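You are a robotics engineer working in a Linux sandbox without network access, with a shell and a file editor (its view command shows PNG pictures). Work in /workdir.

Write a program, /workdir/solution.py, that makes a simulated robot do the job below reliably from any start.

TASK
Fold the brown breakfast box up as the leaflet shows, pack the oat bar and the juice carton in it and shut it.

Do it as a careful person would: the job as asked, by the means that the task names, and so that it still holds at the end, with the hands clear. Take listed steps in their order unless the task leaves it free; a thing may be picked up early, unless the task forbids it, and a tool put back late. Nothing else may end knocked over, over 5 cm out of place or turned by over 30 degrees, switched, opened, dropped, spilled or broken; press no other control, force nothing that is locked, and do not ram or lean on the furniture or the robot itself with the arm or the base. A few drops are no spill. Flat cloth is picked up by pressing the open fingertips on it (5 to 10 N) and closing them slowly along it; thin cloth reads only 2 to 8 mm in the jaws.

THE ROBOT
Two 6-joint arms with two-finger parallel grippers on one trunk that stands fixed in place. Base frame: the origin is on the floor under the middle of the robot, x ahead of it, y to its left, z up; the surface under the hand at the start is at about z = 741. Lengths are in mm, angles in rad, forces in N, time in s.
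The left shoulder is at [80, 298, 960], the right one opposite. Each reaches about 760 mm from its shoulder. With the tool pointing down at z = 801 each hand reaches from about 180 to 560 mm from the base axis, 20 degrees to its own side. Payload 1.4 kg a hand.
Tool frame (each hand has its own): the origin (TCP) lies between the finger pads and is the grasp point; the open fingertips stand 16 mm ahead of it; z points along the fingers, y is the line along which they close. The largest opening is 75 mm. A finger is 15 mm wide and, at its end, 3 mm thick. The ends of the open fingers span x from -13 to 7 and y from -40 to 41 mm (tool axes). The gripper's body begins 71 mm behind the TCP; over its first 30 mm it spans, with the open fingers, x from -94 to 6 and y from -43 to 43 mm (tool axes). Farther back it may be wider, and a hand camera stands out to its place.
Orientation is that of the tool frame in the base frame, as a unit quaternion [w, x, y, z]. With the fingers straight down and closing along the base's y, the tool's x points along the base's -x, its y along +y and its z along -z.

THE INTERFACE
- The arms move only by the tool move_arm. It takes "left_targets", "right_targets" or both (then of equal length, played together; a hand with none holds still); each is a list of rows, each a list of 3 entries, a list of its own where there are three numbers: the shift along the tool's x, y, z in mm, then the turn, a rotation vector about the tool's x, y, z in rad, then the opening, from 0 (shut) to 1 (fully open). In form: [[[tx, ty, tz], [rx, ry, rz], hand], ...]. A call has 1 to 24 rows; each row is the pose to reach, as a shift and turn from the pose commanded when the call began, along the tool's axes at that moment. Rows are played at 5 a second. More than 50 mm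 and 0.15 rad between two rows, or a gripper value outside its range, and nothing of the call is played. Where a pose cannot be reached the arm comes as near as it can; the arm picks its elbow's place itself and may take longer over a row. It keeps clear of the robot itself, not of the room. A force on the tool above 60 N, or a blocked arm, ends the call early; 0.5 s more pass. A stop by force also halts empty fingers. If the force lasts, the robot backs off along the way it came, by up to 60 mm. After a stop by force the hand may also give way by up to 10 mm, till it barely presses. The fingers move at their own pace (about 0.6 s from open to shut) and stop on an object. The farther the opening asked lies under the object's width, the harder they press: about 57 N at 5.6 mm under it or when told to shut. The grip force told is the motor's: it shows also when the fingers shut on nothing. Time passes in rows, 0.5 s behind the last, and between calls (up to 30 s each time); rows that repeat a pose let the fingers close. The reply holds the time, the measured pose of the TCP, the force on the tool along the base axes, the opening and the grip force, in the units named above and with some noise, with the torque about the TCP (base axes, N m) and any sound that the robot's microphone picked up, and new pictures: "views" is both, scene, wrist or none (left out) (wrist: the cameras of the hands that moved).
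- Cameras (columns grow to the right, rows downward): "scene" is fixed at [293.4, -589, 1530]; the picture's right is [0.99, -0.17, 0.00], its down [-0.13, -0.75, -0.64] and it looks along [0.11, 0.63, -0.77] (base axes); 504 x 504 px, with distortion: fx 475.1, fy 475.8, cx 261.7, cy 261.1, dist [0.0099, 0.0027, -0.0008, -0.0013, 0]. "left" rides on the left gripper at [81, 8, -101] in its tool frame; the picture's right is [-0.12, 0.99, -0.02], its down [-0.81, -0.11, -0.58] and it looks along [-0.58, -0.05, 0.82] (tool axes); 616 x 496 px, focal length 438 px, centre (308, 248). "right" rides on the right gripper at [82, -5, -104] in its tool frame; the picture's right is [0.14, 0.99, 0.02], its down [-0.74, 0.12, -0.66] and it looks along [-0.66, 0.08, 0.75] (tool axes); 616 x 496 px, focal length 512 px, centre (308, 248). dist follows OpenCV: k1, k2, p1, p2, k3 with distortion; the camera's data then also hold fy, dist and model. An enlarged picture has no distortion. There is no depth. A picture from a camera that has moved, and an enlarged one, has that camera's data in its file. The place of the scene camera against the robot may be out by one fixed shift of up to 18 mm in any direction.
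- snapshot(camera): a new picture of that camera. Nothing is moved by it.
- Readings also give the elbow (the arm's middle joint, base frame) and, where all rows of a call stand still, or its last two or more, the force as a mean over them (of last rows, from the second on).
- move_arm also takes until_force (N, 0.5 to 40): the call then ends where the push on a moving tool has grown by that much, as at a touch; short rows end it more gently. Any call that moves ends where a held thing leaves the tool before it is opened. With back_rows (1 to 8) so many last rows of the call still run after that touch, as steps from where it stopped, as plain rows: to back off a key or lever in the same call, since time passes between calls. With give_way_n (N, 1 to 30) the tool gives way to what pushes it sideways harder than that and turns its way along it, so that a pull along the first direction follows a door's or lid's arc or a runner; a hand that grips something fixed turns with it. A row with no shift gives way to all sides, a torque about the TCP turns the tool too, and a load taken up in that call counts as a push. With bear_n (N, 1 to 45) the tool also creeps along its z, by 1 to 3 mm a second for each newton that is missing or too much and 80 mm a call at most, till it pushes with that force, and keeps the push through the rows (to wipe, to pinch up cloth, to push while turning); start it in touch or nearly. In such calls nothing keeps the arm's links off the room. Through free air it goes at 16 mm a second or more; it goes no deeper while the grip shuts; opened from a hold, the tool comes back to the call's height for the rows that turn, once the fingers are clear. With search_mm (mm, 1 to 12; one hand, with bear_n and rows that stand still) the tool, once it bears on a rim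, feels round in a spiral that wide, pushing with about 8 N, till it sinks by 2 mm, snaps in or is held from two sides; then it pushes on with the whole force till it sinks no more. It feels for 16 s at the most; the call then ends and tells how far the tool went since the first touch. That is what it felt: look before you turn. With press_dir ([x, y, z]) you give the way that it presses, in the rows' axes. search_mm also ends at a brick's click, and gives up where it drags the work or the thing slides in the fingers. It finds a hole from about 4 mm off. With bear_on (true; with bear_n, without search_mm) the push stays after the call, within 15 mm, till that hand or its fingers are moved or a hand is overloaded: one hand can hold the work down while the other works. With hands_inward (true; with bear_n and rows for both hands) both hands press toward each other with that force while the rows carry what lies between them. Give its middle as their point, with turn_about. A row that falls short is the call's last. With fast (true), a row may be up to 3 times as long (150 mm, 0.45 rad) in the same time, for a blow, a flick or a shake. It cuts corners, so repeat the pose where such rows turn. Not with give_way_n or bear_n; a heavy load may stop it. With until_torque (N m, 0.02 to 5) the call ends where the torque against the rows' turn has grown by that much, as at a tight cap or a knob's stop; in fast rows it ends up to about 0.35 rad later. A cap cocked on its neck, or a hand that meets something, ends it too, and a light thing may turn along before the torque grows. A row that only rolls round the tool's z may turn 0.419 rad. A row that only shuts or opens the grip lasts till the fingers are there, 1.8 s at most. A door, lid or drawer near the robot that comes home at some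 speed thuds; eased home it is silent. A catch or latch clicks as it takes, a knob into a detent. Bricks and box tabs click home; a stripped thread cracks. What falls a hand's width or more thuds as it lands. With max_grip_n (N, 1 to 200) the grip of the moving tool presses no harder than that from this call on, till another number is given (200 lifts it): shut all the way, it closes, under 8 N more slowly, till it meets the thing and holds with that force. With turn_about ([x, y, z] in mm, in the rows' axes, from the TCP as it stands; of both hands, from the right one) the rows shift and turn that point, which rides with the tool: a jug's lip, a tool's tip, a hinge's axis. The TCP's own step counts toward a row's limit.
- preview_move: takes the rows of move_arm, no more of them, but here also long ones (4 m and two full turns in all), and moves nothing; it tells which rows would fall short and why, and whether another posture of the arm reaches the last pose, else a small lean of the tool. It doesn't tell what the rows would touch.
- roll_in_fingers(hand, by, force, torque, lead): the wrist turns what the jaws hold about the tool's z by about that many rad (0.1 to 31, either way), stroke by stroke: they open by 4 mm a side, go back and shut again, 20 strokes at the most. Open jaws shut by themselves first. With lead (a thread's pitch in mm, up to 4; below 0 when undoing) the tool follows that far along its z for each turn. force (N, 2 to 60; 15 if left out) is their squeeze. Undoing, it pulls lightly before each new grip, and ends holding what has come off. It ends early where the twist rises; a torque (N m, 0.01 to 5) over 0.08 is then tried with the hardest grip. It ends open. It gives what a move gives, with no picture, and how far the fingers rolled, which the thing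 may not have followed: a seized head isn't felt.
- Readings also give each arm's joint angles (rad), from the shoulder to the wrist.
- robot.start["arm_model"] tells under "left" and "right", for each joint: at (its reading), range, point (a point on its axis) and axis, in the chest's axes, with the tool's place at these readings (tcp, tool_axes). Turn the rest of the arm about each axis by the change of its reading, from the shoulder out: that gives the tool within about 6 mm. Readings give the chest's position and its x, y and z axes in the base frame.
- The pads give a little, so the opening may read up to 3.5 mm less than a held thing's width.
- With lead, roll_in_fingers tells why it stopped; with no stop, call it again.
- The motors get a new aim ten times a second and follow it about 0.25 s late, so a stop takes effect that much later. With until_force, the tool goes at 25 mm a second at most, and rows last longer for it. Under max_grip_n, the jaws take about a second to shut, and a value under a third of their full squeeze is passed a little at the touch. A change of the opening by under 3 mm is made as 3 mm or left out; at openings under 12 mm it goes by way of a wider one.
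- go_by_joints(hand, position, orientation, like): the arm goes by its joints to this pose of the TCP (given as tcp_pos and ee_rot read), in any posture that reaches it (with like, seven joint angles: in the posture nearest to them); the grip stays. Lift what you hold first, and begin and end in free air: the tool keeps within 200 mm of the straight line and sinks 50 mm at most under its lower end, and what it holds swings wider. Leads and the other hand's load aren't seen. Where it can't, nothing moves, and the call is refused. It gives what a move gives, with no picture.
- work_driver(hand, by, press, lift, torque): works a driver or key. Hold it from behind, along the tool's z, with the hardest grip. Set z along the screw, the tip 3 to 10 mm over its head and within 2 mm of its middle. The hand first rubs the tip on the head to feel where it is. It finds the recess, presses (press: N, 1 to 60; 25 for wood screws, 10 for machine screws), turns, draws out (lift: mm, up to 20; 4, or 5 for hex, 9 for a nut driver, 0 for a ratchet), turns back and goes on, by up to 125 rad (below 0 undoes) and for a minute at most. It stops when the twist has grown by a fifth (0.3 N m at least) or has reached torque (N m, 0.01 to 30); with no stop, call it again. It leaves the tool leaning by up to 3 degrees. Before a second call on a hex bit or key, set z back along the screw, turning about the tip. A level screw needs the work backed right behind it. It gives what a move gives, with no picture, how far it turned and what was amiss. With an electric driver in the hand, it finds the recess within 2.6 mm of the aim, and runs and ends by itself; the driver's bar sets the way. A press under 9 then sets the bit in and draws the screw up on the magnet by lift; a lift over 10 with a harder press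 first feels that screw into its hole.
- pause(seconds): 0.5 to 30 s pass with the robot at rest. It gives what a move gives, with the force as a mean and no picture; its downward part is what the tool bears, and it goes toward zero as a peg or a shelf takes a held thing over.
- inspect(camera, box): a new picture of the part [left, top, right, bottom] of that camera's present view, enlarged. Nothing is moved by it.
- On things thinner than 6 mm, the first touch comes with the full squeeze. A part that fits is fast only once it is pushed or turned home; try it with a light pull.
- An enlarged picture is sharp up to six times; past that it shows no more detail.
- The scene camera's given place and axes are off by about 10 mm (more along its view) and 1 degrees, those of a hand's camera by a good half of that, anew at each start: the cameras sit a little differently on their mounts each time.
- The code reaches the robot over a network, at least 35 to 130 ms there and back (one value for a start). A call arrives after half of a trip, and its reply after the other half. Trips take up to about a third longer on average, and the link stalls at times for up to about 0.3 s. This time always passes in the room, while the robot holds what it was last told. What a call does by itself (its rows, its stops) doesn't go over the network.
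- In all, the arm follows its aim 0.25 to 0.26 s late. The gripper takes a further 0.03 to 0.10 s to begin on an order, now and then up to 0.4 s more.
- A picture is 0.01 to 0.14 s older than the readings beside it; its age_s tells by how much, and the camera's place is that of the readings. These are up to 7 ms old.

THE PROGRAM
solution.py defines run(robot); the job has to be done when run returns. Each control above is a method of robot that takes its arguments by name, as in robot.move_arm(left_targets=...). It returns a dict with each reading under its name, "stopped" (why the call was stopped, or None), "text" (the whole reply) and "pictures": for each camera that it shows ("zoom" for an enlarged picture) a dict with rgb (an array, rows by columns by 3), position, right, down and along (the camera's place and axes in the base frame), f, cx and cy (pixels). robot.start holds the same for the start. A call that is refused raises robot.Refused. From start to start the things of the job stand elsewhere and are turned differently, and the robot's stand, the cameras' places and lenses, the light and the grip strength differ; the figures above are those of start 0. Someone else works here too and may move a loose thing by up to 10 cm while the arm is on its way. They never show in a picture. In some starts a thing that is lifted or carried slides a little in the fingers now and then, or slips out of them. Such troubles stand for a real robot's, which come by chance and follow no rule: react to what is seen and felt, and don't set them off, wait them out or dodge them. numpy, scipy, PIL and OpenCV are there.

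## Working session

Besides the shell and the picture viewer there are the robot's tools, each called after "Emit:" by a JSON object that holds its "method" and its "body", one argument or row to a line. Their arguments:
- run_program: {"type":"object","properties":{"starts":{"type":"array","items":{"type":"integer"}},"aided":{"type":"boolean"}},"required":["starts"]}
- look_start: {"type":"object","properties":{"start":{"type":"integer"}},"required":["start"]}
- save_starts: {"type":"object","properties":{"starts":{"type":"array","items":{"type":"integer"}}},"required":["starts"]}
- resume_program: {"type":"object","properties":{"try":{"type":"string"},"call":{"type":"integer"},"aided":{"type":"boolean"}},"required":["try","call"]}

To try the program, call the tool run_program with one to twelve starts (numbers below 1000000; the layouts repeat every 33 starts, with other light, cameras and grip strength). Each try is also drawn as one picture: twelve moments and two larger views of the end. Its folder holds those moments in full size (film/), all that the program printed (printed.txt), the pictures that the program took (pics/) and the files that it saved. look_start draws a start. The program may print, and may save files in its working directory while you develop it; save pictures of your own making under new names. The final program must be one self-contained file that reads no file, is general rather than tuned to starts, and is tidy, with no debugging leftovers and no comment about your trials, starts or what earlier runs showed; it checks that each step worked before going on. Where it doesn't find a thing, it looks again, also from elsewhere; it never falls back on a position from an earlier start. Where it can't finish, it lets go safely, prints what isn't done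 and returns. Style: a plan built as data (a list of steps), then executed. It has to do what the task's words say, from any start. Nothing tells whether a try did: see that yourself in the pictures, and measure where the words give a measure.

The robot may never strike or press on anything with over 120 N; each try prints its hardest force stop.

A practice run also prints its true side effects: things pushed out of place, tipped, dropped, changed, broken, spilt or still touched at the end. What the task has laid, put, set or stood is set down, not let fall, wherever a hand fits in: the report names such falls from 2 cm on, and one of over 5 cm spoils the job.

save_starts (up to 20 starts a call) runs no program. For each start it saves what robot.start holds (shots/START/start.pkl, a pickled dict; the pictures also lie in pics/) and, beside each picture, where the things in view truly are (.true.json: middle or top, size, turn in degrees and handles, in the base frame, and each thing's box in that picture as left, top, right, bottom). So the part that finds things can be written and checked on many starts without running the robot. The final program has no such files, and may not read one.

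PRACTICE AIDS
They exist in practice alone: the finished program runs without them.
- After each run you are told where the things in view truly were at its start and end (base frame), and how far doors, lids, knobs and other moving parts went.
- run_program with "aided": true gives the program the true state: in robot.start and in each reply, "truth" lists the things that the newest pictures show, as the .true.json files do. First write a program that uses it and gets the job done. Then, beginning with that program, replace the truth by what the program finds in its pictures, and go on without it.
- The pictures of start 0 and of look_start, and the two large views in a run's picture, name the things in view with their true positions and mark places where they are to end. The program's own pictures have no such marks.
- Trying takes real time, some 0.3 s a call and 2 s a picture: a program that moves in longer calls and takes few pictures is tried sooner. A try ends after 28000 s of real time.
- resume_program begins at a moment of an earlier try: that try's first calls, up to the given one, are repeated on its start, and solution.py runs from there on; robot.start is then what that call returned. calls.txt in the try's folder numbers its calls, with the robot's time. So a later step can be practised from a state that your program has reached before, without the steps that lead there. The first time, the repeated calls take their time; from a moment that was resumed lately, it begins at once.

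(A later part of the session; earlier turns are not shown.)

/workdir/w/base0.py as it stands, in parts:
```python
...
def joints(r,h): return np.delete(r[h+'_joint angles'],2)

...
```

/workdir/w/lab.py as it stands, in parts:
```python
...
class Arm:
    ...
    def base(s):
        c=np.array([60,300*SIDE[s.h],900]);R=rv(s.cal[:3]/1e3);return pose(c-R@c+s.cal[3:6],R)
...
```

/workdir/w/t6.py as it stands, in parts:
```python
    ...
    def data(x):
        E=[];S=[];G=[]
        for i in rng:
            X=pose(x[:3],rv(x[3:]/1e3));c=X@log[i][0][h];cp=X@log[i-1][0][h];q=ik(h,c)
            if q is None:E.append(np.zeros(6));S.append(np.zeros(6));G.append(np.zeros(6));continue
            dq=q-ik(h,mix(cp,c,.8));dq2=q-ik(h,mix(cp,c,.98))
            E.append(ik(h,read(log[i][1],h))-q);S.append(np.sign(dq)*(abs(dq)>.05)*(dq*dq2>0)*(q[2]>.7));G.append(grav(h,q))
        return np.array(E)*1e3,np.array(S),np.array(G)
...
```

View /workdir/w/m.png

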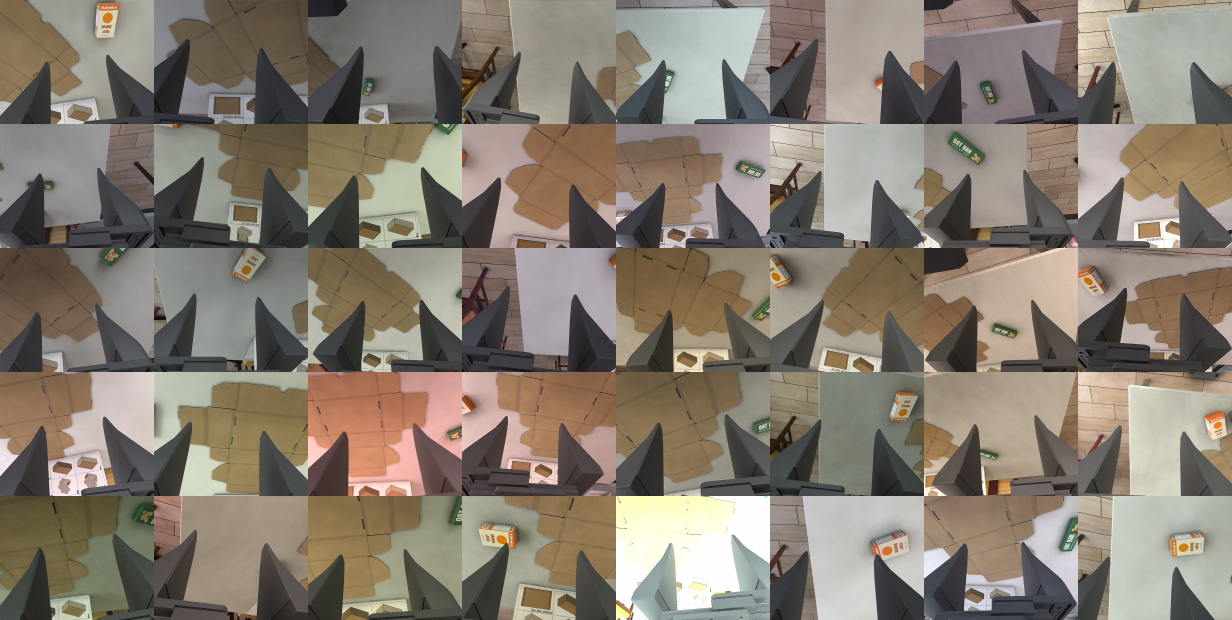

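```bash
mkdir -p /workdir/src && cd /workdir/src && cat > a_geom.py <<'E'
"""Folds the breakfast box, packs the oat bar and the juice carton in it and shuts it.

Lengths are in mm, forces in N, joint angles in rad and all other angles in degrees. Poses are
4 x 4 matrices. The box frame has its origin on the table under the middle of the box's floor,
X toward its right wall, Y toward its lid and Z up. `side` is +1 for right and -1 for left.
"""
import itertools
from collections import namedtuple

import cv2
import numpy as np
from numpy.linalg import inv, norm
from scipy.spatial.transform import Rotation


class Trouble(Exception):
    """A step cannot be carried out as planned."""


# ---------------------------------------------------------------------------------- geometry

def sin(degrees):
    return np.sin(np.radians(degrees))


def cos(degrees):
    return np.cos(np.radians(degrees))


def wrap(degrees, period=360):
    return (degrees + period / 2) % period - period / 2


def unit(vectors):
    return vectors / (norm(vectors, axis=-1, keepdims=True) + 1e-12)


def shift(x=0., y=0., z=0.):
    pose = np.eye(4)
    pose[:3, 3] = x, y, z
    return pose


def spin(axis, radians):
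    """Turns about the x, y or z axis (0, 1, 2), one for each angle given."""
    pose = np.empty(np.shape(radians) + (4, 4))
    pose[...] = np.eye(4)
    i, j = (axis + 1) % 3, (axis + 2) % 3
    pose[..., i, i] = pose[..., j, j] = np.cos(radians)
    pose[..., j, i] = np.sin(radians)
    pose[..., i, j] = -pose[..., j, i]
    return pose


def rx(degrees):
    return spin(0, np.radians(degrees))


def ry(degrees):
    return spin(1, np.radians(degrees))


def rz(degrees):
    return spin(2, np.radians(degrees))


def turn(vector):
    pose = np.eye(4)
    pose[:3, :3] = cv2.Rodrigues(np.array(vector, float))[0]
    return pose


def about(point, rotation):
    return shift(*point) @ rotation @ inv(shift(*point))


def rotvec(pose):
    return Rotation.from_matrix(pose[:3, :3]).as_rotvec()


def heading(pose):
    return np.degrees(np.arctan2(pose[1, 0], pose[0, 0]))


def apply(pose, points):
    return np.asarray(points, float) @ pose[:3, :3].T + pose[:3, 3]


def blend(start, end, share):
    pose = start @ turn(share * rotvec(inv(start) @ end))
    pose[:3, 3] += share * (end[:3, 3] - start[:3, 3])
    return pose


def apart(first, second):
    """The distance (mm) and the turn (degrees) between two poses."""
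    return norm(first[:3, 3] - second[:3, 3]), np.degrees(norm(rotvec(inv(first) @ second)))


DOWN = np.diag([-1., 1, -1, 1])


def aim(camera_side, lean_toward=0, lean=0):
    """A hand pointing down with its camera toward one bearing, its wrist leaning toward another."""
    return rz(lean_toward) @ ry(lean) @ rz(camera_side + 180 - lean_toward) @ DOWN


def mirrored(side, pose):
    """A right hand's pose in the box frame, or for the left side its mirror image."""
    return np.diag([side, 1, 1, 1]) @ pose @ np.diag([1, side, 1, 1])


Block = namedtuple("Block", "pose half")
E
cat > b_box.py <<'E'


# ----------------------------------------------------------------------------------- the box

THICK = 3.
NAMES = {1: "right", -1: "left"}
Panel = namedtuple("Panel", "parent outward hinge outline")


def rectangle(x0, x1, y0, y1):
    return np.array([(x0, y0), (x1, y0), (x1, y1), (x0, y1)], float)


def die_cut():
    """The panels of the flat blank, each after the one that it hangs on."""
    def symmetric(half):
        return half + [(-x, y) for x, y in half[::-1]]

    front = symmetric([(105, -66.5), (105, -135.3), (10.8, -135.3), (9.4, -130), (4.5, -125.2)])
    flap = symmetric([(92.3, 265.3), (92.3, 306), (90.8, 314), (86, 322), (78.5, 326.7), (69.5, 328.4)])
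    ear = np.array([(105, 70), (163, 70), (167, 73.8), (167, 117.5), (142, 130.6), (105, 133.2)])
    inner = [(184.1, 63.3), (250.3, 60.6), (250.3, 48.6), (253.3, 46), (253.3, 24), (250.3, 21.7)]
    inner = np.array(inner + [(x, -y) for x, y in inner[::-1]])
    wing = np.array([(97, 138.6), (107, 139.8), (116.5, 144.2), (125, 150.5), (137, 163.3),
                     (148.5, 179), (156.8, 194), (156.8, 237.3), (97, 259)])
    rows = [("floor", None, (0, 0), 0, rectangle(-108.3, 108.3, -66.5, 66.5)),
            ("front wall", "floor", (0, -1), 66.5, front),
            ("back wall", "floor", (0, 1), 66.5, rectangle(-105, 105, 66.5, 135.8)),
            ("lid", "back wall", (0, 1), 135.8, rectangle(-97, 97, 135.8, 265.3)),
            ("flap", "lid", (0, 1), 265.3, flap)]
    for side, name in NAMES.items():
        out, flip = (side, 0), (side, 1)
        rows += [(f"{name} front ear", "front wall", out, 105, ear * (side, -1)),
                 (f"{name} back ear", "back wall", out, 105, ear * flip),
                 (f"{name} outer wall", "floor", out, 108.3, rectangle(108.3, 177.4, -67.8, 67.8) * flip),
                 (f"{name} wall top", f"{name} outer wall", out, 177.4, rectangle(177.4, 184.1, -63.6, 63.6) * flip),
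                 (f"{name} inner wall", f"{name} wall top", out, 184.1, inner * flip),
                 (f"{name} wing", "lid", out, 96.8, wing * flip)]
    panels = {}
    for name, parent, outward, hinge, outline in rows:
        outline = np.array(outline, float)
        anticlockwise = cv2.contourArea(outline.astype("f"), True) > 0
        panels[name] = Panel(parent, np.array([*outward, 0.]), hinge, outline if anticlockwise else outline[::-1])
    return panels


PANELS = die_cut()
SLOTS = [(rectangle(99.2, 103.8, 21, 49) * (x, y))[::-x * y] for x in (1, -1) for y in (1, -1)]
CREASES = list(PANELS)[1:]


def crease(name):
    """A point on a panel's crease and the axis that it folds about, in the flat blank."""
    outward = PANELS[name].outward
    return outward * PANELS[name].hinge + (0, 0, THICK / 2), np.array([outward[1], -outward[0], 0])


def folded(angles):
    """For each panel, the pose that takes it from the flat blank to its folded place."""
    poses = {"floor": np.eye(4)}
    for name in CREASES:
        poses[name] = poses[PANELS[name].parent]
        if angles.get(name):
            point, axis = crease(name)
            fold = turn(axis * np.radians(angles[name]))
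            fold[:3, 3] = point - fold[:3, :3] @ point
            poses[name] = poses[name] @ fold
    return poses


def hangs_on(name, other):
    return name is not None and (name == other or hangs_on(PANELS[name].parent, other))


class Box:
    """Where the box is believed to be, and how far each crease is believed to be folded."""

    def __init__(self, pose, angles=None):
        self.pose = pose
        self.angles = {**dict.fromkeys(CREASES, 0.), **(angles or {})}

    def panels(self):
        return {name: self.pose @ pose for name, pose in folded(self.angles).items()}

    def blocks(self):
        blocks = []
        for name, pose in self.panels().items():
            low, high = PANELS[name].outline.min(0), PANELS[name].outline.max(0)
            blocks.append(Block(pose @ shift(*(low + high) / 2, THICK / 2), np.r_[(high - low) / 2, THICK / 2]))
        return blocks
E
cat > c_arm.py <<'E'


# ---------------------------------------------------------------------------------- the arms

FULL = 75.
TIP = shift(0.5, 0, 14)
TOOL = shift(-44, 0, -166.3) @ DOWN
LOWEST = np.array([-2.583, -1.536, .035, -1.536, .035, -2.059])
HIGHEST = np.array([3.019, 2.059, 3.054, 1.536, 3.107, 2.059])
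STIFFNESS = np.array([80, 80, 80, 10, 10, 10.])               # N m per rad
FRICTION = np.array([5, 7.6, 6.4, 20, 19, 20]) / 1e3          # rad that a moving joint trails
LOAD_FRICTION = np.array([0, 2.15, 2.15, 10, 12, 0]) / 1e3    # the same, per N m of load
FLEX = np.array([0, .7, -1.5, 15, 15, 0]) / 1e3               # rad per N m that the motor doesn't read
PLAY = np.array([2.5, 0, 0, 5, 3.5, 6.3]) / 1e3               # rad of backlash in an unloaded joint
MASSES = [(1, (0, 0, 132), 1.5), (2, (122, 0, 50), 1.), (3, (0, 0, -50), .5), (4, (0, 0, -35), .4),
          (5, (0, 0, -75), .7)]
TRUNK = Block(shift(58, 0, 830), np.array([100, 360, 45]))

# Balls that cover an arm: link, x, y, z, radius, and which way the ball moves as the jaws open.
BALLS = np.array(
    [(1, 0, 0, z, 44, 0) for z in (130, 200, 264)]
    + [(2, x, 0, 60, r, 0) for x, r in ((30, 36), (80, 35), (125, 35), (165, 35), (205, 42), (248, 48))]
    + [(3, 44, 0, -36, 37, 0), (3, 71, 0, -76, 38, 0), (4, 5, 0, 0, 37, 0)]
    + [(6, -43, 0, -145, 33, 0), (6, -44, 0, -110, 32, 0)]
    + [(6, x, y, -86, 15, 0) for x in (-82, -45, -8) for y in (-30, 30)]
    + [(6, x, 0, z, r, 0) for x, z, r in ((25, -108, 9), (45, -110, 8), (65, -114, 8), (90, -118, 17))]
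    + [(6, x, y * jaw, z, r, jaw) for jaw in (-1, 1) for x, y, z, r in
       ((0, 1, 9, 5), (-3, 2, -5, 6), (-10, 4, -22, 10), (-3, 10, -52, 12), (-40, 8, -50, 12), (-82, 12, -65, 10))],
    float)


class Arm:
    """Kinematics of one arm, its calibration, and what it was last told."""

    def __init__(self, side, reply):
        self.side, self.name = side, NAMES[side]
        self.shoulder = np.array([60, -300 * side, 960.])
        self.joints = [(shift(*self.shoulder), 2, side, 0), (shift(20), 1, 1, 0), (shift(z=264), 1, 1, np.pi / 2),
                       (shift(245, 0, 60), 1, 1, np.pi / 2), (shift(z=-74), 0, -side, np.pi / 2),
                       (np.eye(4), 2, -side, 0)]
        self.set_errors(np.zeros(24))
        self.read(reply)
        self.command, self.wanted = self.q.copy(), self.q.copy()
        self.motion, self.trim, self.wrench = np.zeros(6), np.zeros(6), np.zeros(6)
        self.goal, self.opening = self.tip(), FULL
        self.in_step = False

    def set_errors(self, errors):
        """Takes the errors of the shoulder's place, the camera's mount, the joints' zeros and their flex."""
        self.errors = errors
        self.base = shift(*errors[3:6]) @ about(self.shoulder, turn(errors[:3] / 1e3))
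        self.mount = shift(*errors[9:12]) @ turn(errors[6:9] / 1e3)
        self.zeros = errors[12:18] / 1e3
        self.flex = FLEX + errors[18:24] / 1e3

    def read(self, reply):
        pose = shift(*reply[f"{self.name}_tcp_pos"])
        pose[:3, :3] = Rotation.from_quat(np.roll(reply[f"{self.name}_ee_rot"], -1)).as_matrix()
        q = self.inverse(pose)
        self.q = np.delete(reply[f"{self.name}_joint angles"], 2) if q is None else q
        self.width = reply[f"{self.name}_opening"]

    def frames(self, q):
        """The poses of the six links and the tool, for one set of joint angles or many."""
        pose, frames = np.eye(4), []
        for (offset, axis, sign, zero), angle in zip(self.joints, np.transpose(q)):
            pose = pose @ offset @ spin(axis, sign * (angle - zero))
            frames.append(pose)
        return np.stack(frames + [pose @ TOOL], -3)

    def tool(self, q):
        return self.frames(q)[-1]

    def inverse(self, tool):
        wrist = tool @ inv(TOOL)
        x, y, z = wrist[:3, 3] - self.shoulder
        bearing = np.arctan2(y, x)
        rest = spin(2, -bearing) @ wrist
        pitch, roll = np.arctan2(rest[0, 2], rest[2, 2]), np.arctan2(rest[1, 0], rest[1, 1])
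        out, up = np.hypot(x, y) - 20 + 74 * np.sin(pitch), z + 74 * np.cos(pitch)
        upper, fore = 264, np.hypot(245, 60)
        bend = (out ** 2 + up ** 2 - upper ** 2 - fore ** 2) / (2 * upper * fore)
        if abs(bend) > 1:
            return None
        lift = np.arctan2(out, up) - np.arctan2(fore * np.sqrt(1 - bend ** 2), upper + fore * bend)
        elbow = np.arccos(bend) + np.arctan2(60, 245)
        return np.array([self.side * bearing, lift, elbow, pitch + np.pi - lift - elbow,
                         np.pi / 2 + self.side * np.arcsin(np.clip(rest[1, 2], -1, 1)), -self.side * roll])

    def statics(self, q):
        """The torques of gravity on the joints, and the Jacobian (m, rad) of the fingertips."""
        frames = self.frames(q)
        axes = np.array([sign * frame[:3, axis] for (_, axis, sign, _), frame in zip(self.joints, frames)])
        origins, gravity = frames[:6, :3, 3], np.zeros(6)
        for link, centre, mass in MASSES:
            lever = apply(frames[link], centre) - origins
            gravity[:link + 1] += (9.81e-3 * mass * (lever[:, 0] * axes[:, 1] - lever[:, 1] * axes[:, 0]))[:link + 1]
        return gravity, np.hstack([np.cross(axes, (frames[6] @ TIP)[:3, 3] - origins) / 1e3, axes]).T

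    def true_joints(self, q, motion):
        gravity = self.statics(q)[0]
        return q + self.zeros + self.flex * gravity - PLAY * motion * (abs(gravity) < .3)

    def tip(self):
        """Where the middle between the fingertips truly is."""
        return self.base @ self.tool(self.true_joints(self.q, self.motion)) @ TIP

    def solve(self, tip):
        """The joint readings that put the fingertips at a pose, or None if it is out of reach."""
        q = self.inverse(inv(self.base) @ tip @ inv(TIP))
        if q is None:
            return None
        q = 2 * q - self.true_joints(q, 0)
        return q if min((q - LOWEST).min(), (HIGHEST - q).min()) > .05 else None

    def order(self, q, wrench):
        """The command that brings the soft joints to q while the hand exerts a wrench."""
        self.motion = np.clip(self.motion + (q - self.wanted) / .002, -1, 1)
        self.wanted, self.wrench = q, wrench
        gravity, jacobian = self.statics(q)
        torque = jacobian.T @ wrench
        lead = self.motion * (FRICTION + LOAD_FRICTION * abs(gravity - torque))
        return np.clip(q + lead + torque / STIFFNESS + self.trim, LOWEST + .03, HIGHEST - .03)

    def balls(self, q, opening):
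        local = np.c_[BALLS[:, 1:4], np.ones(len(BALLS))]
        local[:, 1] += BALLS[:, 5] * opening / 2
        frames = self.base @ self.frames(q + self.zeros)
        return np.einsum("...kij,kj->...ki", frames[..., BALLS[:, 0].astype(int), :3, :], local)


class Router:
    """Finds a way through free air for one arm, by its joints."""

    def __init__(self, arm, other, blocks, opening):
        self.arm, self.opening = arm, opening
        self.other = other.balls(other.q, other.opening)
        self.to_block = inv(np.array([block.pose for block in [TRUNK] + blocks]))[:, :3]
        self.half = np.array([block.half for block in [TRUNK] + blocks])

    def gaps(self, q):
        """For each posture, the gap to each block and to the other arm."""
        balls, radii = self.arm.balls(q, self.opening), BALLS[:, 4]
        local = np.einsum("bij,nkj->nkbi", self.to_block[..., :3], balls[:, 6:]) + self.to_block[..., 3]
        blocks = (norm(np.maximum(abs(local) - self.half, 0), axis=-1) - radii[6:, None]).min(1)
        other = (norm(balls[:, :, None] - self.other, axis=-1) - radii[:, None] - radii).min((1, 2))
        return np.c_[blocks, other]

    def length(self, start, end):
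        return norm(self.arm.balls(start, 0) - self.arm.balls(end, 0), axis=-1).max(-1)

    def route(self, start, end):
        """The postures to pass, ending with `end`. Near its ends the way may be as tight as they are."""
        ends = np.array([start, end])
        at_ends = self.gaps(ends) - 2

        def free(first, second, margin):
            q = np.linspace(first, second, int(self.length(first, second) / 14) + 3)
            allowed = [gap + .25 * self.length(q, posture)[:, None] for posture, gap in zip(ends, at_ends)]
            return (self.gaps(q) >= np.minimum(np.minimum(*allowed), margin)).all()

        if free(start, end, 22):
            return [end]
        random = np.random.default_rng(0)
        spread = random.normal(size=(240, 6)) * (.4, .4, .4, .5, .5, .5) * random.uniform(.15, 1, (240, 1))
        vias = np.clip(start + random.uniform(-.3, 1.3, (240, 1)).clip(0, 1) * (end - start) + spread,
                       LOWEST + (1, .6, .45, .5, .25, .15), HIGHEST - (1, .3, .4, .1, .25, .15))
        vias = vias[self.gaps(vias).min(1) > 22]
        vias = vias[np.argsort(self.length(vias, start) + self.length(vias, end))][:60]
        for margin in (22, 10):
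            after, before = [], []
            for via in vias:
                from_start, to_end = free(start, via, margin), free(via, end, margin)
                if from_start and to_end:
                    return [via, end]
                after += [via] * int(from_start)
                before += [via] * int(to_end)
            for first, second in itertools.product(after[:8], before[:8]):
                if free(first, second, margin):
                    return [first, second, end]
        raise Trouble(f"the {self.arm.name} arm finds no free way")


# A waypoint: the fingertips' pose, the opening, and the force and moment (N m) to exert there.
# A pose or an opening that is left out stays as it is.
At = namedtuple("At", "pose opening force moment", defaults=(None, None, (0, 0, 0), (0, 0, 0)))


class Rig:
    """Moves the arms along true poses, making up for their soft joints."""

    def __init__(self, robot):
        self.robot = robot
        self.arms = {side: Arm(side, robot.start) for side in NAMES}
        self.clicks = 0

    def call(self, control, **arguments):
        try:
            reply = getattr(self.robot, control)(**arguments)
        except self.robot.Refused as refusal:
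            raise Trouble(f"{control} was refused: {refusal}") from refusal
        if "left_tcp_pos" in reply:
            for arm in self.arms.values():
                arm.read(reply)
        self.clicks += sum(line.count("click") for line in reply["text"].splitlines() if line.startswith("heard"))
        return reply

    def play(self, rows, **options):
        """Sends {arm: [(joint command, opening), ...]} to the robot."""
        for first in range(0, max(map(len, rows.values())), 24):
            targets = {}
            for arm, steps in rows.items():
                start = inv(arm.tool(arm.command))
                moves = [(start @ arm.tool(q), opening) for q, opening in steps[first:first + 24]]
                targets[f"{arm.name}_targets"] = [[move[:3, 3].tolist(), rotvec(move).tolist(), opening / FULL]
                                                  for move, opening in moves]
            reply = self.call("move_arm", **targets, **options)
            for arm, steps in rows.items():
                arm.command = steps[first:first + 24][-1][0]
            if reply["stopped"]:
                for arm in rows:
                    arm.command, arm.wanted, arm.goal = arm.q.copy(), arm.q.copy(), arm.tip()
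                    arm.wrench, arm.in_step = np.zeros(6), False
                raise Trouble(f"a move was stopped: {reply['stopped']}")

    @staticmethod
    def extend(rows, commands):
        """Adds one command for each arm to the rows, in as many rows as the robot needs for it."""
        last = {arm: rows[arm][-1][0] if rows[arm] else arm.command for arm in rows}
        steps = np.array([apart(arm.tool(last[arm]), arm.tool(commands[arm])) for arm in rows])
        count = int((steps / (46, 8)).max()) + 1
        for arm in rows:
            rows[arm] += [(q, arm.opening) for q in np.linspace(last[arm], commands[arm], count + 1)[1:]]

    def move(self, paths, frame=np.eye(4), speed=150, dwell=0, **options):
        """Takes arms together along straight lines through their waypoints, given in a frame."""
        rows = {arm: [] for arm in paths}
        for index in range(max(map(len, paths.values()))):
            legs, seconds = {}, 0
            for arm, path in paths.items():
                point = path[min(index, len(path) - 1)]
                point = point if isinstance(point, At) else At(point)
                goal = arm.goal if point.pose is None else frame @ point.pose
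                wrench = np.r_[frame[:3, :3] @ point.force, frame[:3, :3] @ point.moment]
                arm.opening = arm.opening if point.opening is None else float(point.opening)
                legs[arm] = arm.goal, goal, arm.wrench, wrench
                distance, angle = apart(arm.goal, goal)
                seconds = max(seconds, distance / speed, angle / 35, norm((wrench - arm.wrench)[:3]) / 20)
            for share in np.linspace(0, 1, max(1, int(np.ceil(5 * seconds - .01))) + 1)[1:]:
                commands = {}
                for arm, (start, goal, before, after) in legs.items():
                    arm.goal = blend(start, goal, share)
                    q = arm.solve(arm.goal)
                    if q is None:
                        raise Trouble(f"the {arm.name} arm cannot reach {arm.goal[:3, 3].round()}")
                    commands[arm] = arm.order(q, before + share * (after - before))
                self.extend(rows, commands)
        self.play({arm: steps + steps[-1:] * dwell for arm, steps in rows.items()}, **options)

    def resume_step(self, arm):
        """Gives an arm in free air an absolute command, so that the relative ones add up again."""
        tool = arm.tool(arm.command)
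        self.call("go_by_joints", hand=arm.name, position=tool[:3, 3].tolist(),
                  orientation=np.roll(Rotation.from_matrix(tool[:3, :3]).as_quat(), 1).tolist(),
                  like=np.insert(arm.command, 2, 0).tolist())
        arm.in_step = True

    def travel(self, arm, tip, blocks, opening=None):
        """Takes an arm through free air to a pose, round the blocks and the other arm."""
        end = arm.solve(tip)
        if end is None:
            raise Trouble(f"the {arm.name} arm cannot reach {tip[:3, 3].round()}")
        opening = arm.opening if opening is None else float(opening)
        router = Router(arm, self.arms[-arm.side], blocks, max(opening, arm.opening))
        route = router.route(arm.wanted, end)
        if not arm.in_step:
            self.resume_step(arm)
        rows, arm.opening, arm.goal, arm.trim = {arm: []}, opening, tip, np.zeros(6)
        for via in route:
            count = int(max(router.length(arm.wanted, via) / 36, norm(via - arm.wanted) / .12)) + 1
            for q in np.linspace(arm.wanted, via, count + 1)[1:]:
                self.extend(rows, {arm: arm.order(q, np.zeros(6))})
        self.play(rows)

    def settle(self, arm):
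        """Works off what a free hand still lacks of its goal."""
        for _ in range(2):
            error = arm.wanted - arm.q
            gravity, jacobian = arm.statics(arm.q)
            if norm(jacobian[:3] @ error) < .0008:
                return
            off = abs(error) > np.array([1, 1, 1, 2, 2, 6]) * 1.2e-3
            lead = np.sign(error) * (FRICTION + LOAD_FRICTION * abs(gravity))
            fresh = np.where(np.sign(error) * arm.motion > .9, arm.command + error, arm.wanted + arm.trim + lead)
            rows = {arm: []}
            self.extend(rows, {arm: np.where(off, fresh, arm.command)})
            arm.motion = np.where(off, np.sign(error), arm.motion)
            self.play({arm: rows[arm] * 2 if len(rows[arm]) == 1 else rows[arm]})
E
cd /workdir; python - <<'E'
exec(open('src/a_geom.py').read()+open('src/b_box.py').read()+open('src/c_arm.py').read())
import pickle,time
np.set_printoptions(suppress=True,precision=3,linewidth=200)
s=pickle.load(open('shots/6/start.pkl','rb'))
for side in(1,-1):
    a=Arm(side,s);print(a.q,s[a.name+'_joint angles'],a.tool(a.q)[:3,3],s[a.name+'_tcp_pos'],a.statics(a.q)[0])
    q=a.q+[.1,.2,.1,-.3,.4,.5];print(a.inverse(a.tool(q))-q)
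    for z in(960,1000,1030):
      for x in(250,300):
        print(z,x,[None if (q:=a.solve(shift(x,-230*side,z)@aim(180,180,l))) is None else q[3].round(2) for l in(-10,0,10)])
t=time.time();[a.statics(a.q) for i in range(1000)];print(time.time()-t)
print(s['pictures']['left'].keys())
E
python w/t6.py | tail -12 | cut -c1-420; grep -h "joints allow" runs/*/printed.txt | head -3
```

```text
[-0.469  0.42   1.458  1.237  1.591 -0.455] [-0.468, 0.421, 0.0, 1.456, 1.237, 1.592, -0.454] [ 358.8 -476.7  943.5] [358.8, -476.7, 943.5] [ 0.     8.822  5.286  0.047 -0.013 -0.   ]
[-0.  0.  0. -0.  0. -0.]
960 250 [np.float64(1.42), np.float64(1.3), np.float64(1.18)]
960 300 [np.float64(1.45), np.float64(1.3), np.float64(1.14)]
1000 250 [None, np.float64(1.46), np.float64(1.33)]
1000 300 [None, np.float64(1.45), np.float64(1.3)]
1030 250 [None, None, np.float64(1.45)]
1030 300 [None, None, np.float64(1.42)]
[0.455 0.12  1.582 1.426 1.59  0.441] [0.456, 0.12, 0.0, 1.581, 1.428, 1.59, 0.44] [ 291.8  169.3 1008.3] [291.8, 169.3, 1008.3] [ 0.     6.247  5.208  0.022 -0.013  0.   ]
[ 0.  0. -0.  0.  0.  0.]
960 250 [np.float64(1.42), np.float64(1.3), np.float64(1.18)]
960 300 [np.float64(1.45), np.float64(1.3), np.float64(1.14)]
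1000 250 [None, np.float64(1.46), np.float64(1.33)]
1000 300 [None, np.float64(1.45), np.float64(1.3)]
1030 250 [None, None, np.float64(1.45)]
1030 300 [None, None, np.float64(1.42)]
0.12193942070007324
dict_keys(['position', 'right', 'down', 'along', 'f', 'cx', 'cy', 'age_s', 'rgb'])
left ['off', 'dq', 'grav'] 52 [0.6 0.8 0.6 1.  0.9 0.7]
       [[0.3, -14.3, -0.3, 16.8, -1.5, -5.9], [-4.2, -1.7, -1.1, -0.3, -0.6, -4.3], [7.7, -1.4, 3.8, 75.1, 29.9, 2.1], [-3.1, 0.0, 0.0, -5.2, -3.1, -6.7], [-0.0, 0.7, -1.1, 16.8, 12.1, 0.0]]
left ['off', 'dq', 'grav', 'sg'] 52 [0.6 0.8 0.6 1.  0.9 0.8]
       [[0.3, -14.4, -0.3, 16.8, -1.5, -6.0], [-4.2, -1.6, -1.0, -0.3, -0.6, -4.3], [7.6, -1.5, 3.7, 75.3, 29.8, 2.1], [-3.1, -0.0, -0.0, -5.2, -3.1, -6.8], [-0.0, 0.7, -1.1, 14.2, 12.5, 0.0], [0.0, -0.0, 0.1, 1.5, -0.1, 0.0]]
left ['off', 'dq', 'grav', 'sg', 'lin'] 52 [0.6 0.7 0.6 0.9 0.9 0.8]
       [[0.4, -14.3, -0.8, 17.1, -1.7, -7.4], [-4.1, -1.6, -1.1, -0.3, -0.5, -4.5], [7.1, -9.3, 2.7, 79.6, 29.8, 2.0], [-3.1, -0.0, 0.0, -4.8, -3.2, -6.0], [-0.0, 1.2, -0.7, 6.0, 4.9, -0.0], [0.0, -0.3, 0.1, 1.3, -2.0, 0.0], [-0.1, -5.9, -4.9, -13.5, -8.3, -1.2]]
right ['off', 'dq', 'grav'] 53 [0.9 0.7 0.6 1.1 1.  0.9]
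       [[-1.0, -17.9, 0.1, 10.4, 0.8, -2.8], [5.8, -3.0, -4.0, -1.4, -0.9, 0.5], [0.6, 3.9, 24.6, 29.1, -8.3, -34.6], [-1.8, 0.0, 0.0, -5.0, -3.8, -6.1], [-0.0, 0.7, -3.5, 13.3, 18.0, 0.0]]
right ['off', 'dq', 'grav', 'sg'] 53 [0.9 0.7 0.6 1.1 0.9 0.8]
       [[-0.3, -18.8, 0.1, 10.5, 0.8, -2.3], [5.6, -3.1, -4.1, -1.4, -1.0, 0.7], [0.6, 6.3, 26.4, 27.7, -8.6, -34.6], [-1.7, 0.0, 0.0, -5.2, -3.6, -6.2], [-0.0, 0.6, -3.8, 5.8, 7.2, 0.0], [0.0, 0.2, 0.7, 4.6, 4.3, 0.0]]
right ['off', 'dq', 'grav', 'sg', 'lin'] 53 [0.8 0.6 0.6 1.  0.9 0.8]
       [[-1.0, -17.9, 0.2, 10.7, 0.8, -4.9], [6.1, -3.3, -4.1, -1.4, -0.8, 0.5], [0.7, 5.3, 12.8, 38.9, -8.3, -34.6], [-1.7, -0.0, -0.0, -4.3, -3.6, -5.7], [0.0, 0.0, -1.3, -11.0, 2.8, 0.0], [-0.0, 0.1, 0.4, 5.3, 3.1, -0.0], [-1.1, 3.4, -5.0, -21.0, -4.7, -1.2]]
left joints allow a turn about the tool's z of: [1.92, -2.443]
right joints allow a turn about the tool's z of: [2.269, -1.92]
right joints allow a turn about the tool's z of: [1.571, -1.222]
```

```bash
cd /workdir; cat > w/design.py <<'E'
exec(open('src/a_geom.py').read()+open('src/b_box.py').read()+open('src/c_arm.py').read())
import pickle
np.set_printoptions(suppress=True,precision=2,linewidth=200)
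s=pickle.load(open('shots/6/start.pkl','rb'));a=Arm(1,s);p=s['pictures']['right'];C=shift(*p['position']);C[:3,:3]=np.array([p['right'],p['down'],p['along']]).T
M=inv(a.tool(a.q)@TIP)@C;print(M)
B=shift(430,0,740)@rz(-90);rng=np.random.default_rng(0)
def J(q,cam):
    def f(x):
        a.set_errors(x);T=a.base@a.tool(a.true_joints(q,0))@TIP
        return T@M@a.mount@shift(z=150) if cam else T
    T=f(np.zeros(24));o=[]
    for k in np.eye(24):E=inv(T)@f(k);o.append(np.r_[E[:3,3],rotvec(E)*200])
    a.set_errors(np.zeros(24));return np.array(o).T
W=[]
while len(W)<80:
    q=a.solve(B@shift(rng.uniform(0,270),rng.uniform(-130,120),rng.choice([5,20,40,150]))@aim(rng.uniform(-150,10),rng.uniform(-100,10),rng.uniform(10,65)))
    if q is not None:W.append(J(q,0)[:3])
W=np.vstack(W);cand=[]
for t in((-60,0),(90,0),(0,-110),(0,60)):
  tg=np.array([400+t[0],-60+t[1],740]);b=np.degrees(np.arctan2(*(a.shoulder-tg)[1::-1]))
  for cs in(-90,-60,-30,0,30,60,90):
    for lt,l in[(0,0)]+[(x,y) for x in(-70,-35,0,35,70) for y in(20,40,55)]:
      for d in(270,340):
        R=aim(b+cs,b+lt,l);v=(R@M)[:3,:3]@unit(np.array([0,-.15,1]))
        if v[2]>-.5:continue
        T=shift(*(tg-v*d-(R@M)[:3,3]))@R;q=a.solve(T)
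        if q is None or T[2,3]<810 or min((q-LOWEST).min(),(HIGHEST-q).min())<.2 or q[2]<.6:continue
        P=a.balls(q,75)[6:]
        if (np.hypot(np.maximum(P[:,0]-158,0),np.maximum(abs(P[:,2]-830)-45,0))-BALLS[6:,4]).min()<40:continue
        cand.append(((t,cs,lt,l,d),J(q,1),q))
H=np.diag(1/np.array([30]*6+[10]*6+[60]*6+[.01,1,1.5,4,4,.01])**2);print(len(cand))
sc=lambda H:np.sqrt(np.trace(W@inv(H)@W.T)/80)
for i in range(14):
    c=min(cand,key=lambda c:sc(H+c[1].T@c[1]));cand=[k for k in cand if k[0][1:4]!=c[0][1:4]];H=H+c[1].T@c[1];print(c[0],c[2],round(sc(H),2))
E
python w/design.py
```

```text
[[   0.16   -0.76   -0.63   79.67]
 [   0.99    0.15    0.08  -10.17]
 [   0.03   -0.63    0.77 -115.75]
 [   0.      0.      0.      1.  ]]
429
((90, 0), 90, 35, 40, 270) [ 0.17  0.46  2.06  0.16  1.01 -1.78] 19.12
((0, 60), -90, 70, 55, 270) [0.18 0.91 1.45 1.06 0.63 0.89] 11.4
((90, 0), -90, 0, 40, 270) [ 0.55  0.26  2.43 -0.26  1.6   1.6 ] 3.39
((90, 0), 90, -70, 55, 270) [ 1.    1.05  1.15  1.14  2.52 -0.98] 2.27
((0, -110), -90, 35, 55, 270) [-0.31  0.24  2.77 -0.25  0.66  1.08] 1.85
((-60, 0), 90, 0, 40, 340) [ 0.39 -0.56  2.82  0.21  1.37 -1.82] 1.66
((90, 0), 60, 70, 20, 340) [ 0.16  0.8   1.04  1.29  1.22 -1.4 ] 1.53
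((0, -110), 60, -70, 55, 270) [ 1.03  0.73  1.82  1.03  2.47 -0.17] 1.41
((90, 0), 90, 0, 55, 270) [ 0.46  0.42  2.71 -0.96  1.53 -1.6 ] 1.32
((90, 0), -90, -70, 20, 270) [0.74 0.82 1.19 1.09 1.92 1.8 ] 1.24
((0, -110), -30, 70, 55, 340) [-0.51  0.68  1.83  1.27  0.78 -0.61] 1.17
((90, 0), -90, 0, 0, 270) [0.54 0.94 0.88 1.32 1.57 1.6 ] 1.13
((0, -110), -60, 35, 40, 340) [-0.21 -0.34  2.69  0.48  0.93  0.57] 1.1
((0, 60), -60, 70, 55, 270) [0.17 0.91 1.47 1.05 0.63 0.35] 1.07
```

```bash
cd /workdir; cat > solution.py <<'E'
exec(''.join(open(f'/workdir/src/{f}.py').read() for f in('a_geom','b_box','c_arm')))
import pickle
TOUR=[(90,0,90,35,40,270),(90,0,60,70,20,340),(90,0,90,0,55,270),(-60,0,90,0,40,340),(0,-110,60,-70,55,270),(90,0,90,-70,55,270),(90,0,-90,-70,20,270),(90,0,-90,0,0,270),(90,0,-90,0,40,270),(0,-110,-90,35,55,270),(0,-110,-30,70,55,340),(0,60,-90,70,55,270),
 (50,-60,-30,0,5,260),(0,-100,-20,60,45,240),(0,0,20,20,25,260)]
def run(robot):
    g=Rig(robot);D=[];bl=[Block(shift(500,0,660),np.array([370,900,100])),Block(shift(800,0,900),np.array([140,500,200]))]
    c=[t for t in robot.start['truth'] if t['name']=='brown breakfast box'];c=c[0]['centre'] if c else [400,50,740]
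    def pic(a,k):
        r=g.call('snapshot',camera=a.name);D.append(dict(k=k,side=a.side,q=a.q,motion=a.motion,wanted=a.wanted,cmd=a.command,p=r['pictures'][a.name],truth=r['truth'],keys=list(r)))
    home=lambda a:g.travel(a,shift(290,-390*a.side,950)@aim(180),bl)
    for a in g.arms.values():home(a)
    for a in g.arms.values():
        s=a.side;p=robot.start['pictures'][a.name];C=shift(*p['position']);C[:3,:3]=np.array([p['right'],p['down'],p['along']]).T;M=inv(a.tool(Arm(s,robot.start).q)@TIP)@C
        for x,y,b in((350,-220,-85),(250,-350,-10),(230,-150,15),(300,-300,80)):
            g.travel(a,shift(x+80*cos(b),s*(y+80*sin(b)),975)@aim(180+s*b,180,3),bl);pic(a,'survey')
        for dx,dy,cs,lt,l,d in TOUR:
            tg=np.array([np.clip(c[0],370,410)+dx,s*(np.clip(s*c[1]-60,-150,30)+dy),740]);b=np.degrees(np.arctan2(*(a.shoulder-tg)[1::-1]))
            R=aim(b+s*cs,b+s*lt,l);v=(R@M)[:3,:3]@unit(np.array([0,-.15,1]))
            try:g.travel(a,shift(*(tg-v*d-(R@M)[:3,3]))@R,bl);pic(a,'tour')
            except Trouble as e:print(e)
        for op in(0,):
            g.move({a:[At(None,op)]},dwell=3);pic(a,'op')
        home(a)
    pickle.dump((robot.start,D),open('data.pkl','wb'))
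E
```

```text
(no output)
```

Emit:
{"method": "run_program", "body": {
  "starts": [18],
  "aided": true
}}

```text
start 18: the program ran to its end; ended at 145 s after 83 calls; force stops 0; side effects: none; picture: runs/064_start18/film.png
truly, at the start (base frame, mm): brown breakfast box middle [359.0, 132.0, 740.0], turned -102.0 degrees; oat bar middle [291.0, 489.0, 748.0], turned -36.0 degrees; brown breakfast box inside top [363.0, 132.0, 742.0], turned -102.0 degrees; juice carton middle [449.0, -300.0, 755.0], turned -154.0 degrees; brown breakfast box left front ear middle [291.0, 286.0, 740.0], turned to -0.0 degrees (shut 90.0, open 0.0); brown breakfast box left outer wall middle [390.0, 272.0, 740.0], turned to 0.0 degrees (shut 90.0, open 0.0); brown breakfast box front wall middle [261.0, 154.0, 740.0], turned to 0.0 degrees (shut 90.0, open 0.0); brown breakfast box left wall top middle [398.0, 309.0, 740.0], turned to 0.0 degrees (shut 90.0, open 0.0); brown breakfast box left inner wall middle [406.0, 345.0, 740.0], turned to 0.0 degrees (shut 90.0, open 0.0); brown breakfast box left back ear middle [486.0, 243.0, 740.0], turned to 0.0 degrees (shut 90.0, open 0.0); brown breakfast box back wall middle [458.0, 111.0, 740.0], turned to -0.0 degrees (shut 90.0, open 0.0); brown breakfast box right front ear middle [233.0, 22.0, 740.0], turned to -0.0 degrees (shut 90.0, open 0.0); brown breakfast box right outer wall middle [328.0, -7.0, 740.0], turned to 0.0 degrees (shut 90.0, open 0.0); brown breakfast box left lid wing middle [582.0, 209.0, 740.0], turned to 0.0 degrees (shut 90.0, open 0.0); brown breakfast box right inner wall middle [312.0, -81.0, 740.0], turned to 0.0 degrees (shut 90.0, open 0.0); brown breakfast box right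 wall top middle [320.0, -44.0, 740.0], turned to 0.0 degrees (shut 90.0, open 0.0)
truly, at the end (base frame, mm): brown breakfast box middle [359.0, 132.0, 740.0], turned -102.0 degrees; oat bar middle [291.0, 489.0, 748.0], turned -36.0 degrees; brown breakfast box inside top [363.0, 132.0, 742.0], turned -102.0 degrees; juice carton middle [449.0, -300.0, 755.0], turned -154.0 degrees; brown breakfast box left front ear middle [291.0, 286.0, 740.0], turned to -0.0 degrees (shut 90.0, open 0.0); brown breakfast box left inner wall middle [406.0, 345.0, 740.0], turned to 0.0 degrees (shut 90.0, open 0.0); brown breakfast box left wall top middle [398.0, 309.0, 740.0], turned to 0.0 degrees (shut 90.0, open 0.0); brown breakfast box left outer wall middle [390.0, 272.0, 740.0], turned to 0.0 degrees (shut 90.0, open 0.0); brown breakfast box front wall middle [261.0, 154.0, 740.0], turned to 0.0 degrees (shut 90.0, open 0.0); brown breakfast box left back ear middle [486.0, 243.0, 740.0], turned to 0.0 degrees (shut 90.0, open 0.0); brown breakfast box right inner wall middle [312.0, -81.0, 740.0], turned to 0.0 degrees (shut 90.0, open 0.0); brown breakfast box back wall middle [458.0, 111.0, 740.0], turned to -0.0 degrees (shut 90.0, open 0.0); brown breakfast box left lid wing middle [582.0, 209.0, 740.0], turned to 0.0 degrees (shut 90.0, open 0.0); brown breakfast box right wall top middle [320.0, -44.0, 740.0], turned to 0.0 degrees (shut 90.0, open 0.0); brown breakfast box right front ear middle [233.0, 22.0, 740.0], turned to -0.0 degrees (shut 90.0, open 0.0); brown breakfast box right outer wall middle [328.0, -7.0, 740.0], turned to 0.0 degrees (shut 90.0, open 0.0)
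truly, parts that move: brown breakfast box left front ear turns from 90 (shut) to 0 (open) degrees: -0 at the start, -0 to -0 on the way, -0 at the end; brown breakfast box left outer wall turns from 90 (shut) to 0 (open) degrees: 0 at the start, 0 to 0 on the way, 0 at the end; brown breakfast box front wall turns from 90 (shut) to 0 (open) degrees: 0 at the start, 0 to 0 on the way, 0 at the end; brown breakfast box left wall top turns from 90 (shut) to 0 (open) degrees: 0 at the start, 0 to 0 on the way, 0 at the end; brown breakfast box left inner wall turns from 90 (shut) to 0 (open) degrees: 0 at the start, 0 to 0 on the way, 0 at the end; brown breakfast box left back ear turns from 90 (shut) to 0 (open) degrees: 0 at the start, 0 to 0 on the way, 0 at the end; brown breakfast box back wall turns from 90 (shut) to 0 (open) degrees: -0 at the start, -0 to -0 on the way, -0 at the end; brown breakfast box right front ear turns from 90 (shut) to 0 (open) degrees: -0 at the start, -0 to -0 on the way, -0 at the end
the right arm cannot reach [508. -81. 904.]
the right arm cannot reach [434.  43. 872.]
the left arm cannot reach [283. 291. 884.]
```

```bash
cd /workdir; cat > w/mo.py <<'E'
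import numpy as np,cv2
def montage(ims,c,W=1200,f='/workdir/w/m.png'):
    P=list(ims)+[ims[0]*0]*(-len(ims)%c);M=np.vstack([np.hstack(P[i:i+c]) for i in range(0,len(P),c)]);k=min(1,W/M.shape[1])
    cv2.imwrite(f,cv2.resize(M[...,::-1],None,fx=k,fy=k,interpolation=cv2.INTER_AREA))
E
python - <<'E'
exec(open('w/mo.py').read());import pickle,glob
s,D=pickle.load(open(glob.glob('runs/064*/data.pkl')[0],'rb'));montage([d['p']['rgb'] for d in D],8);print(D[0]['keys'])
E
```

```text
['stopped', 'text', 'taken', 'truth', 'pictures']
```

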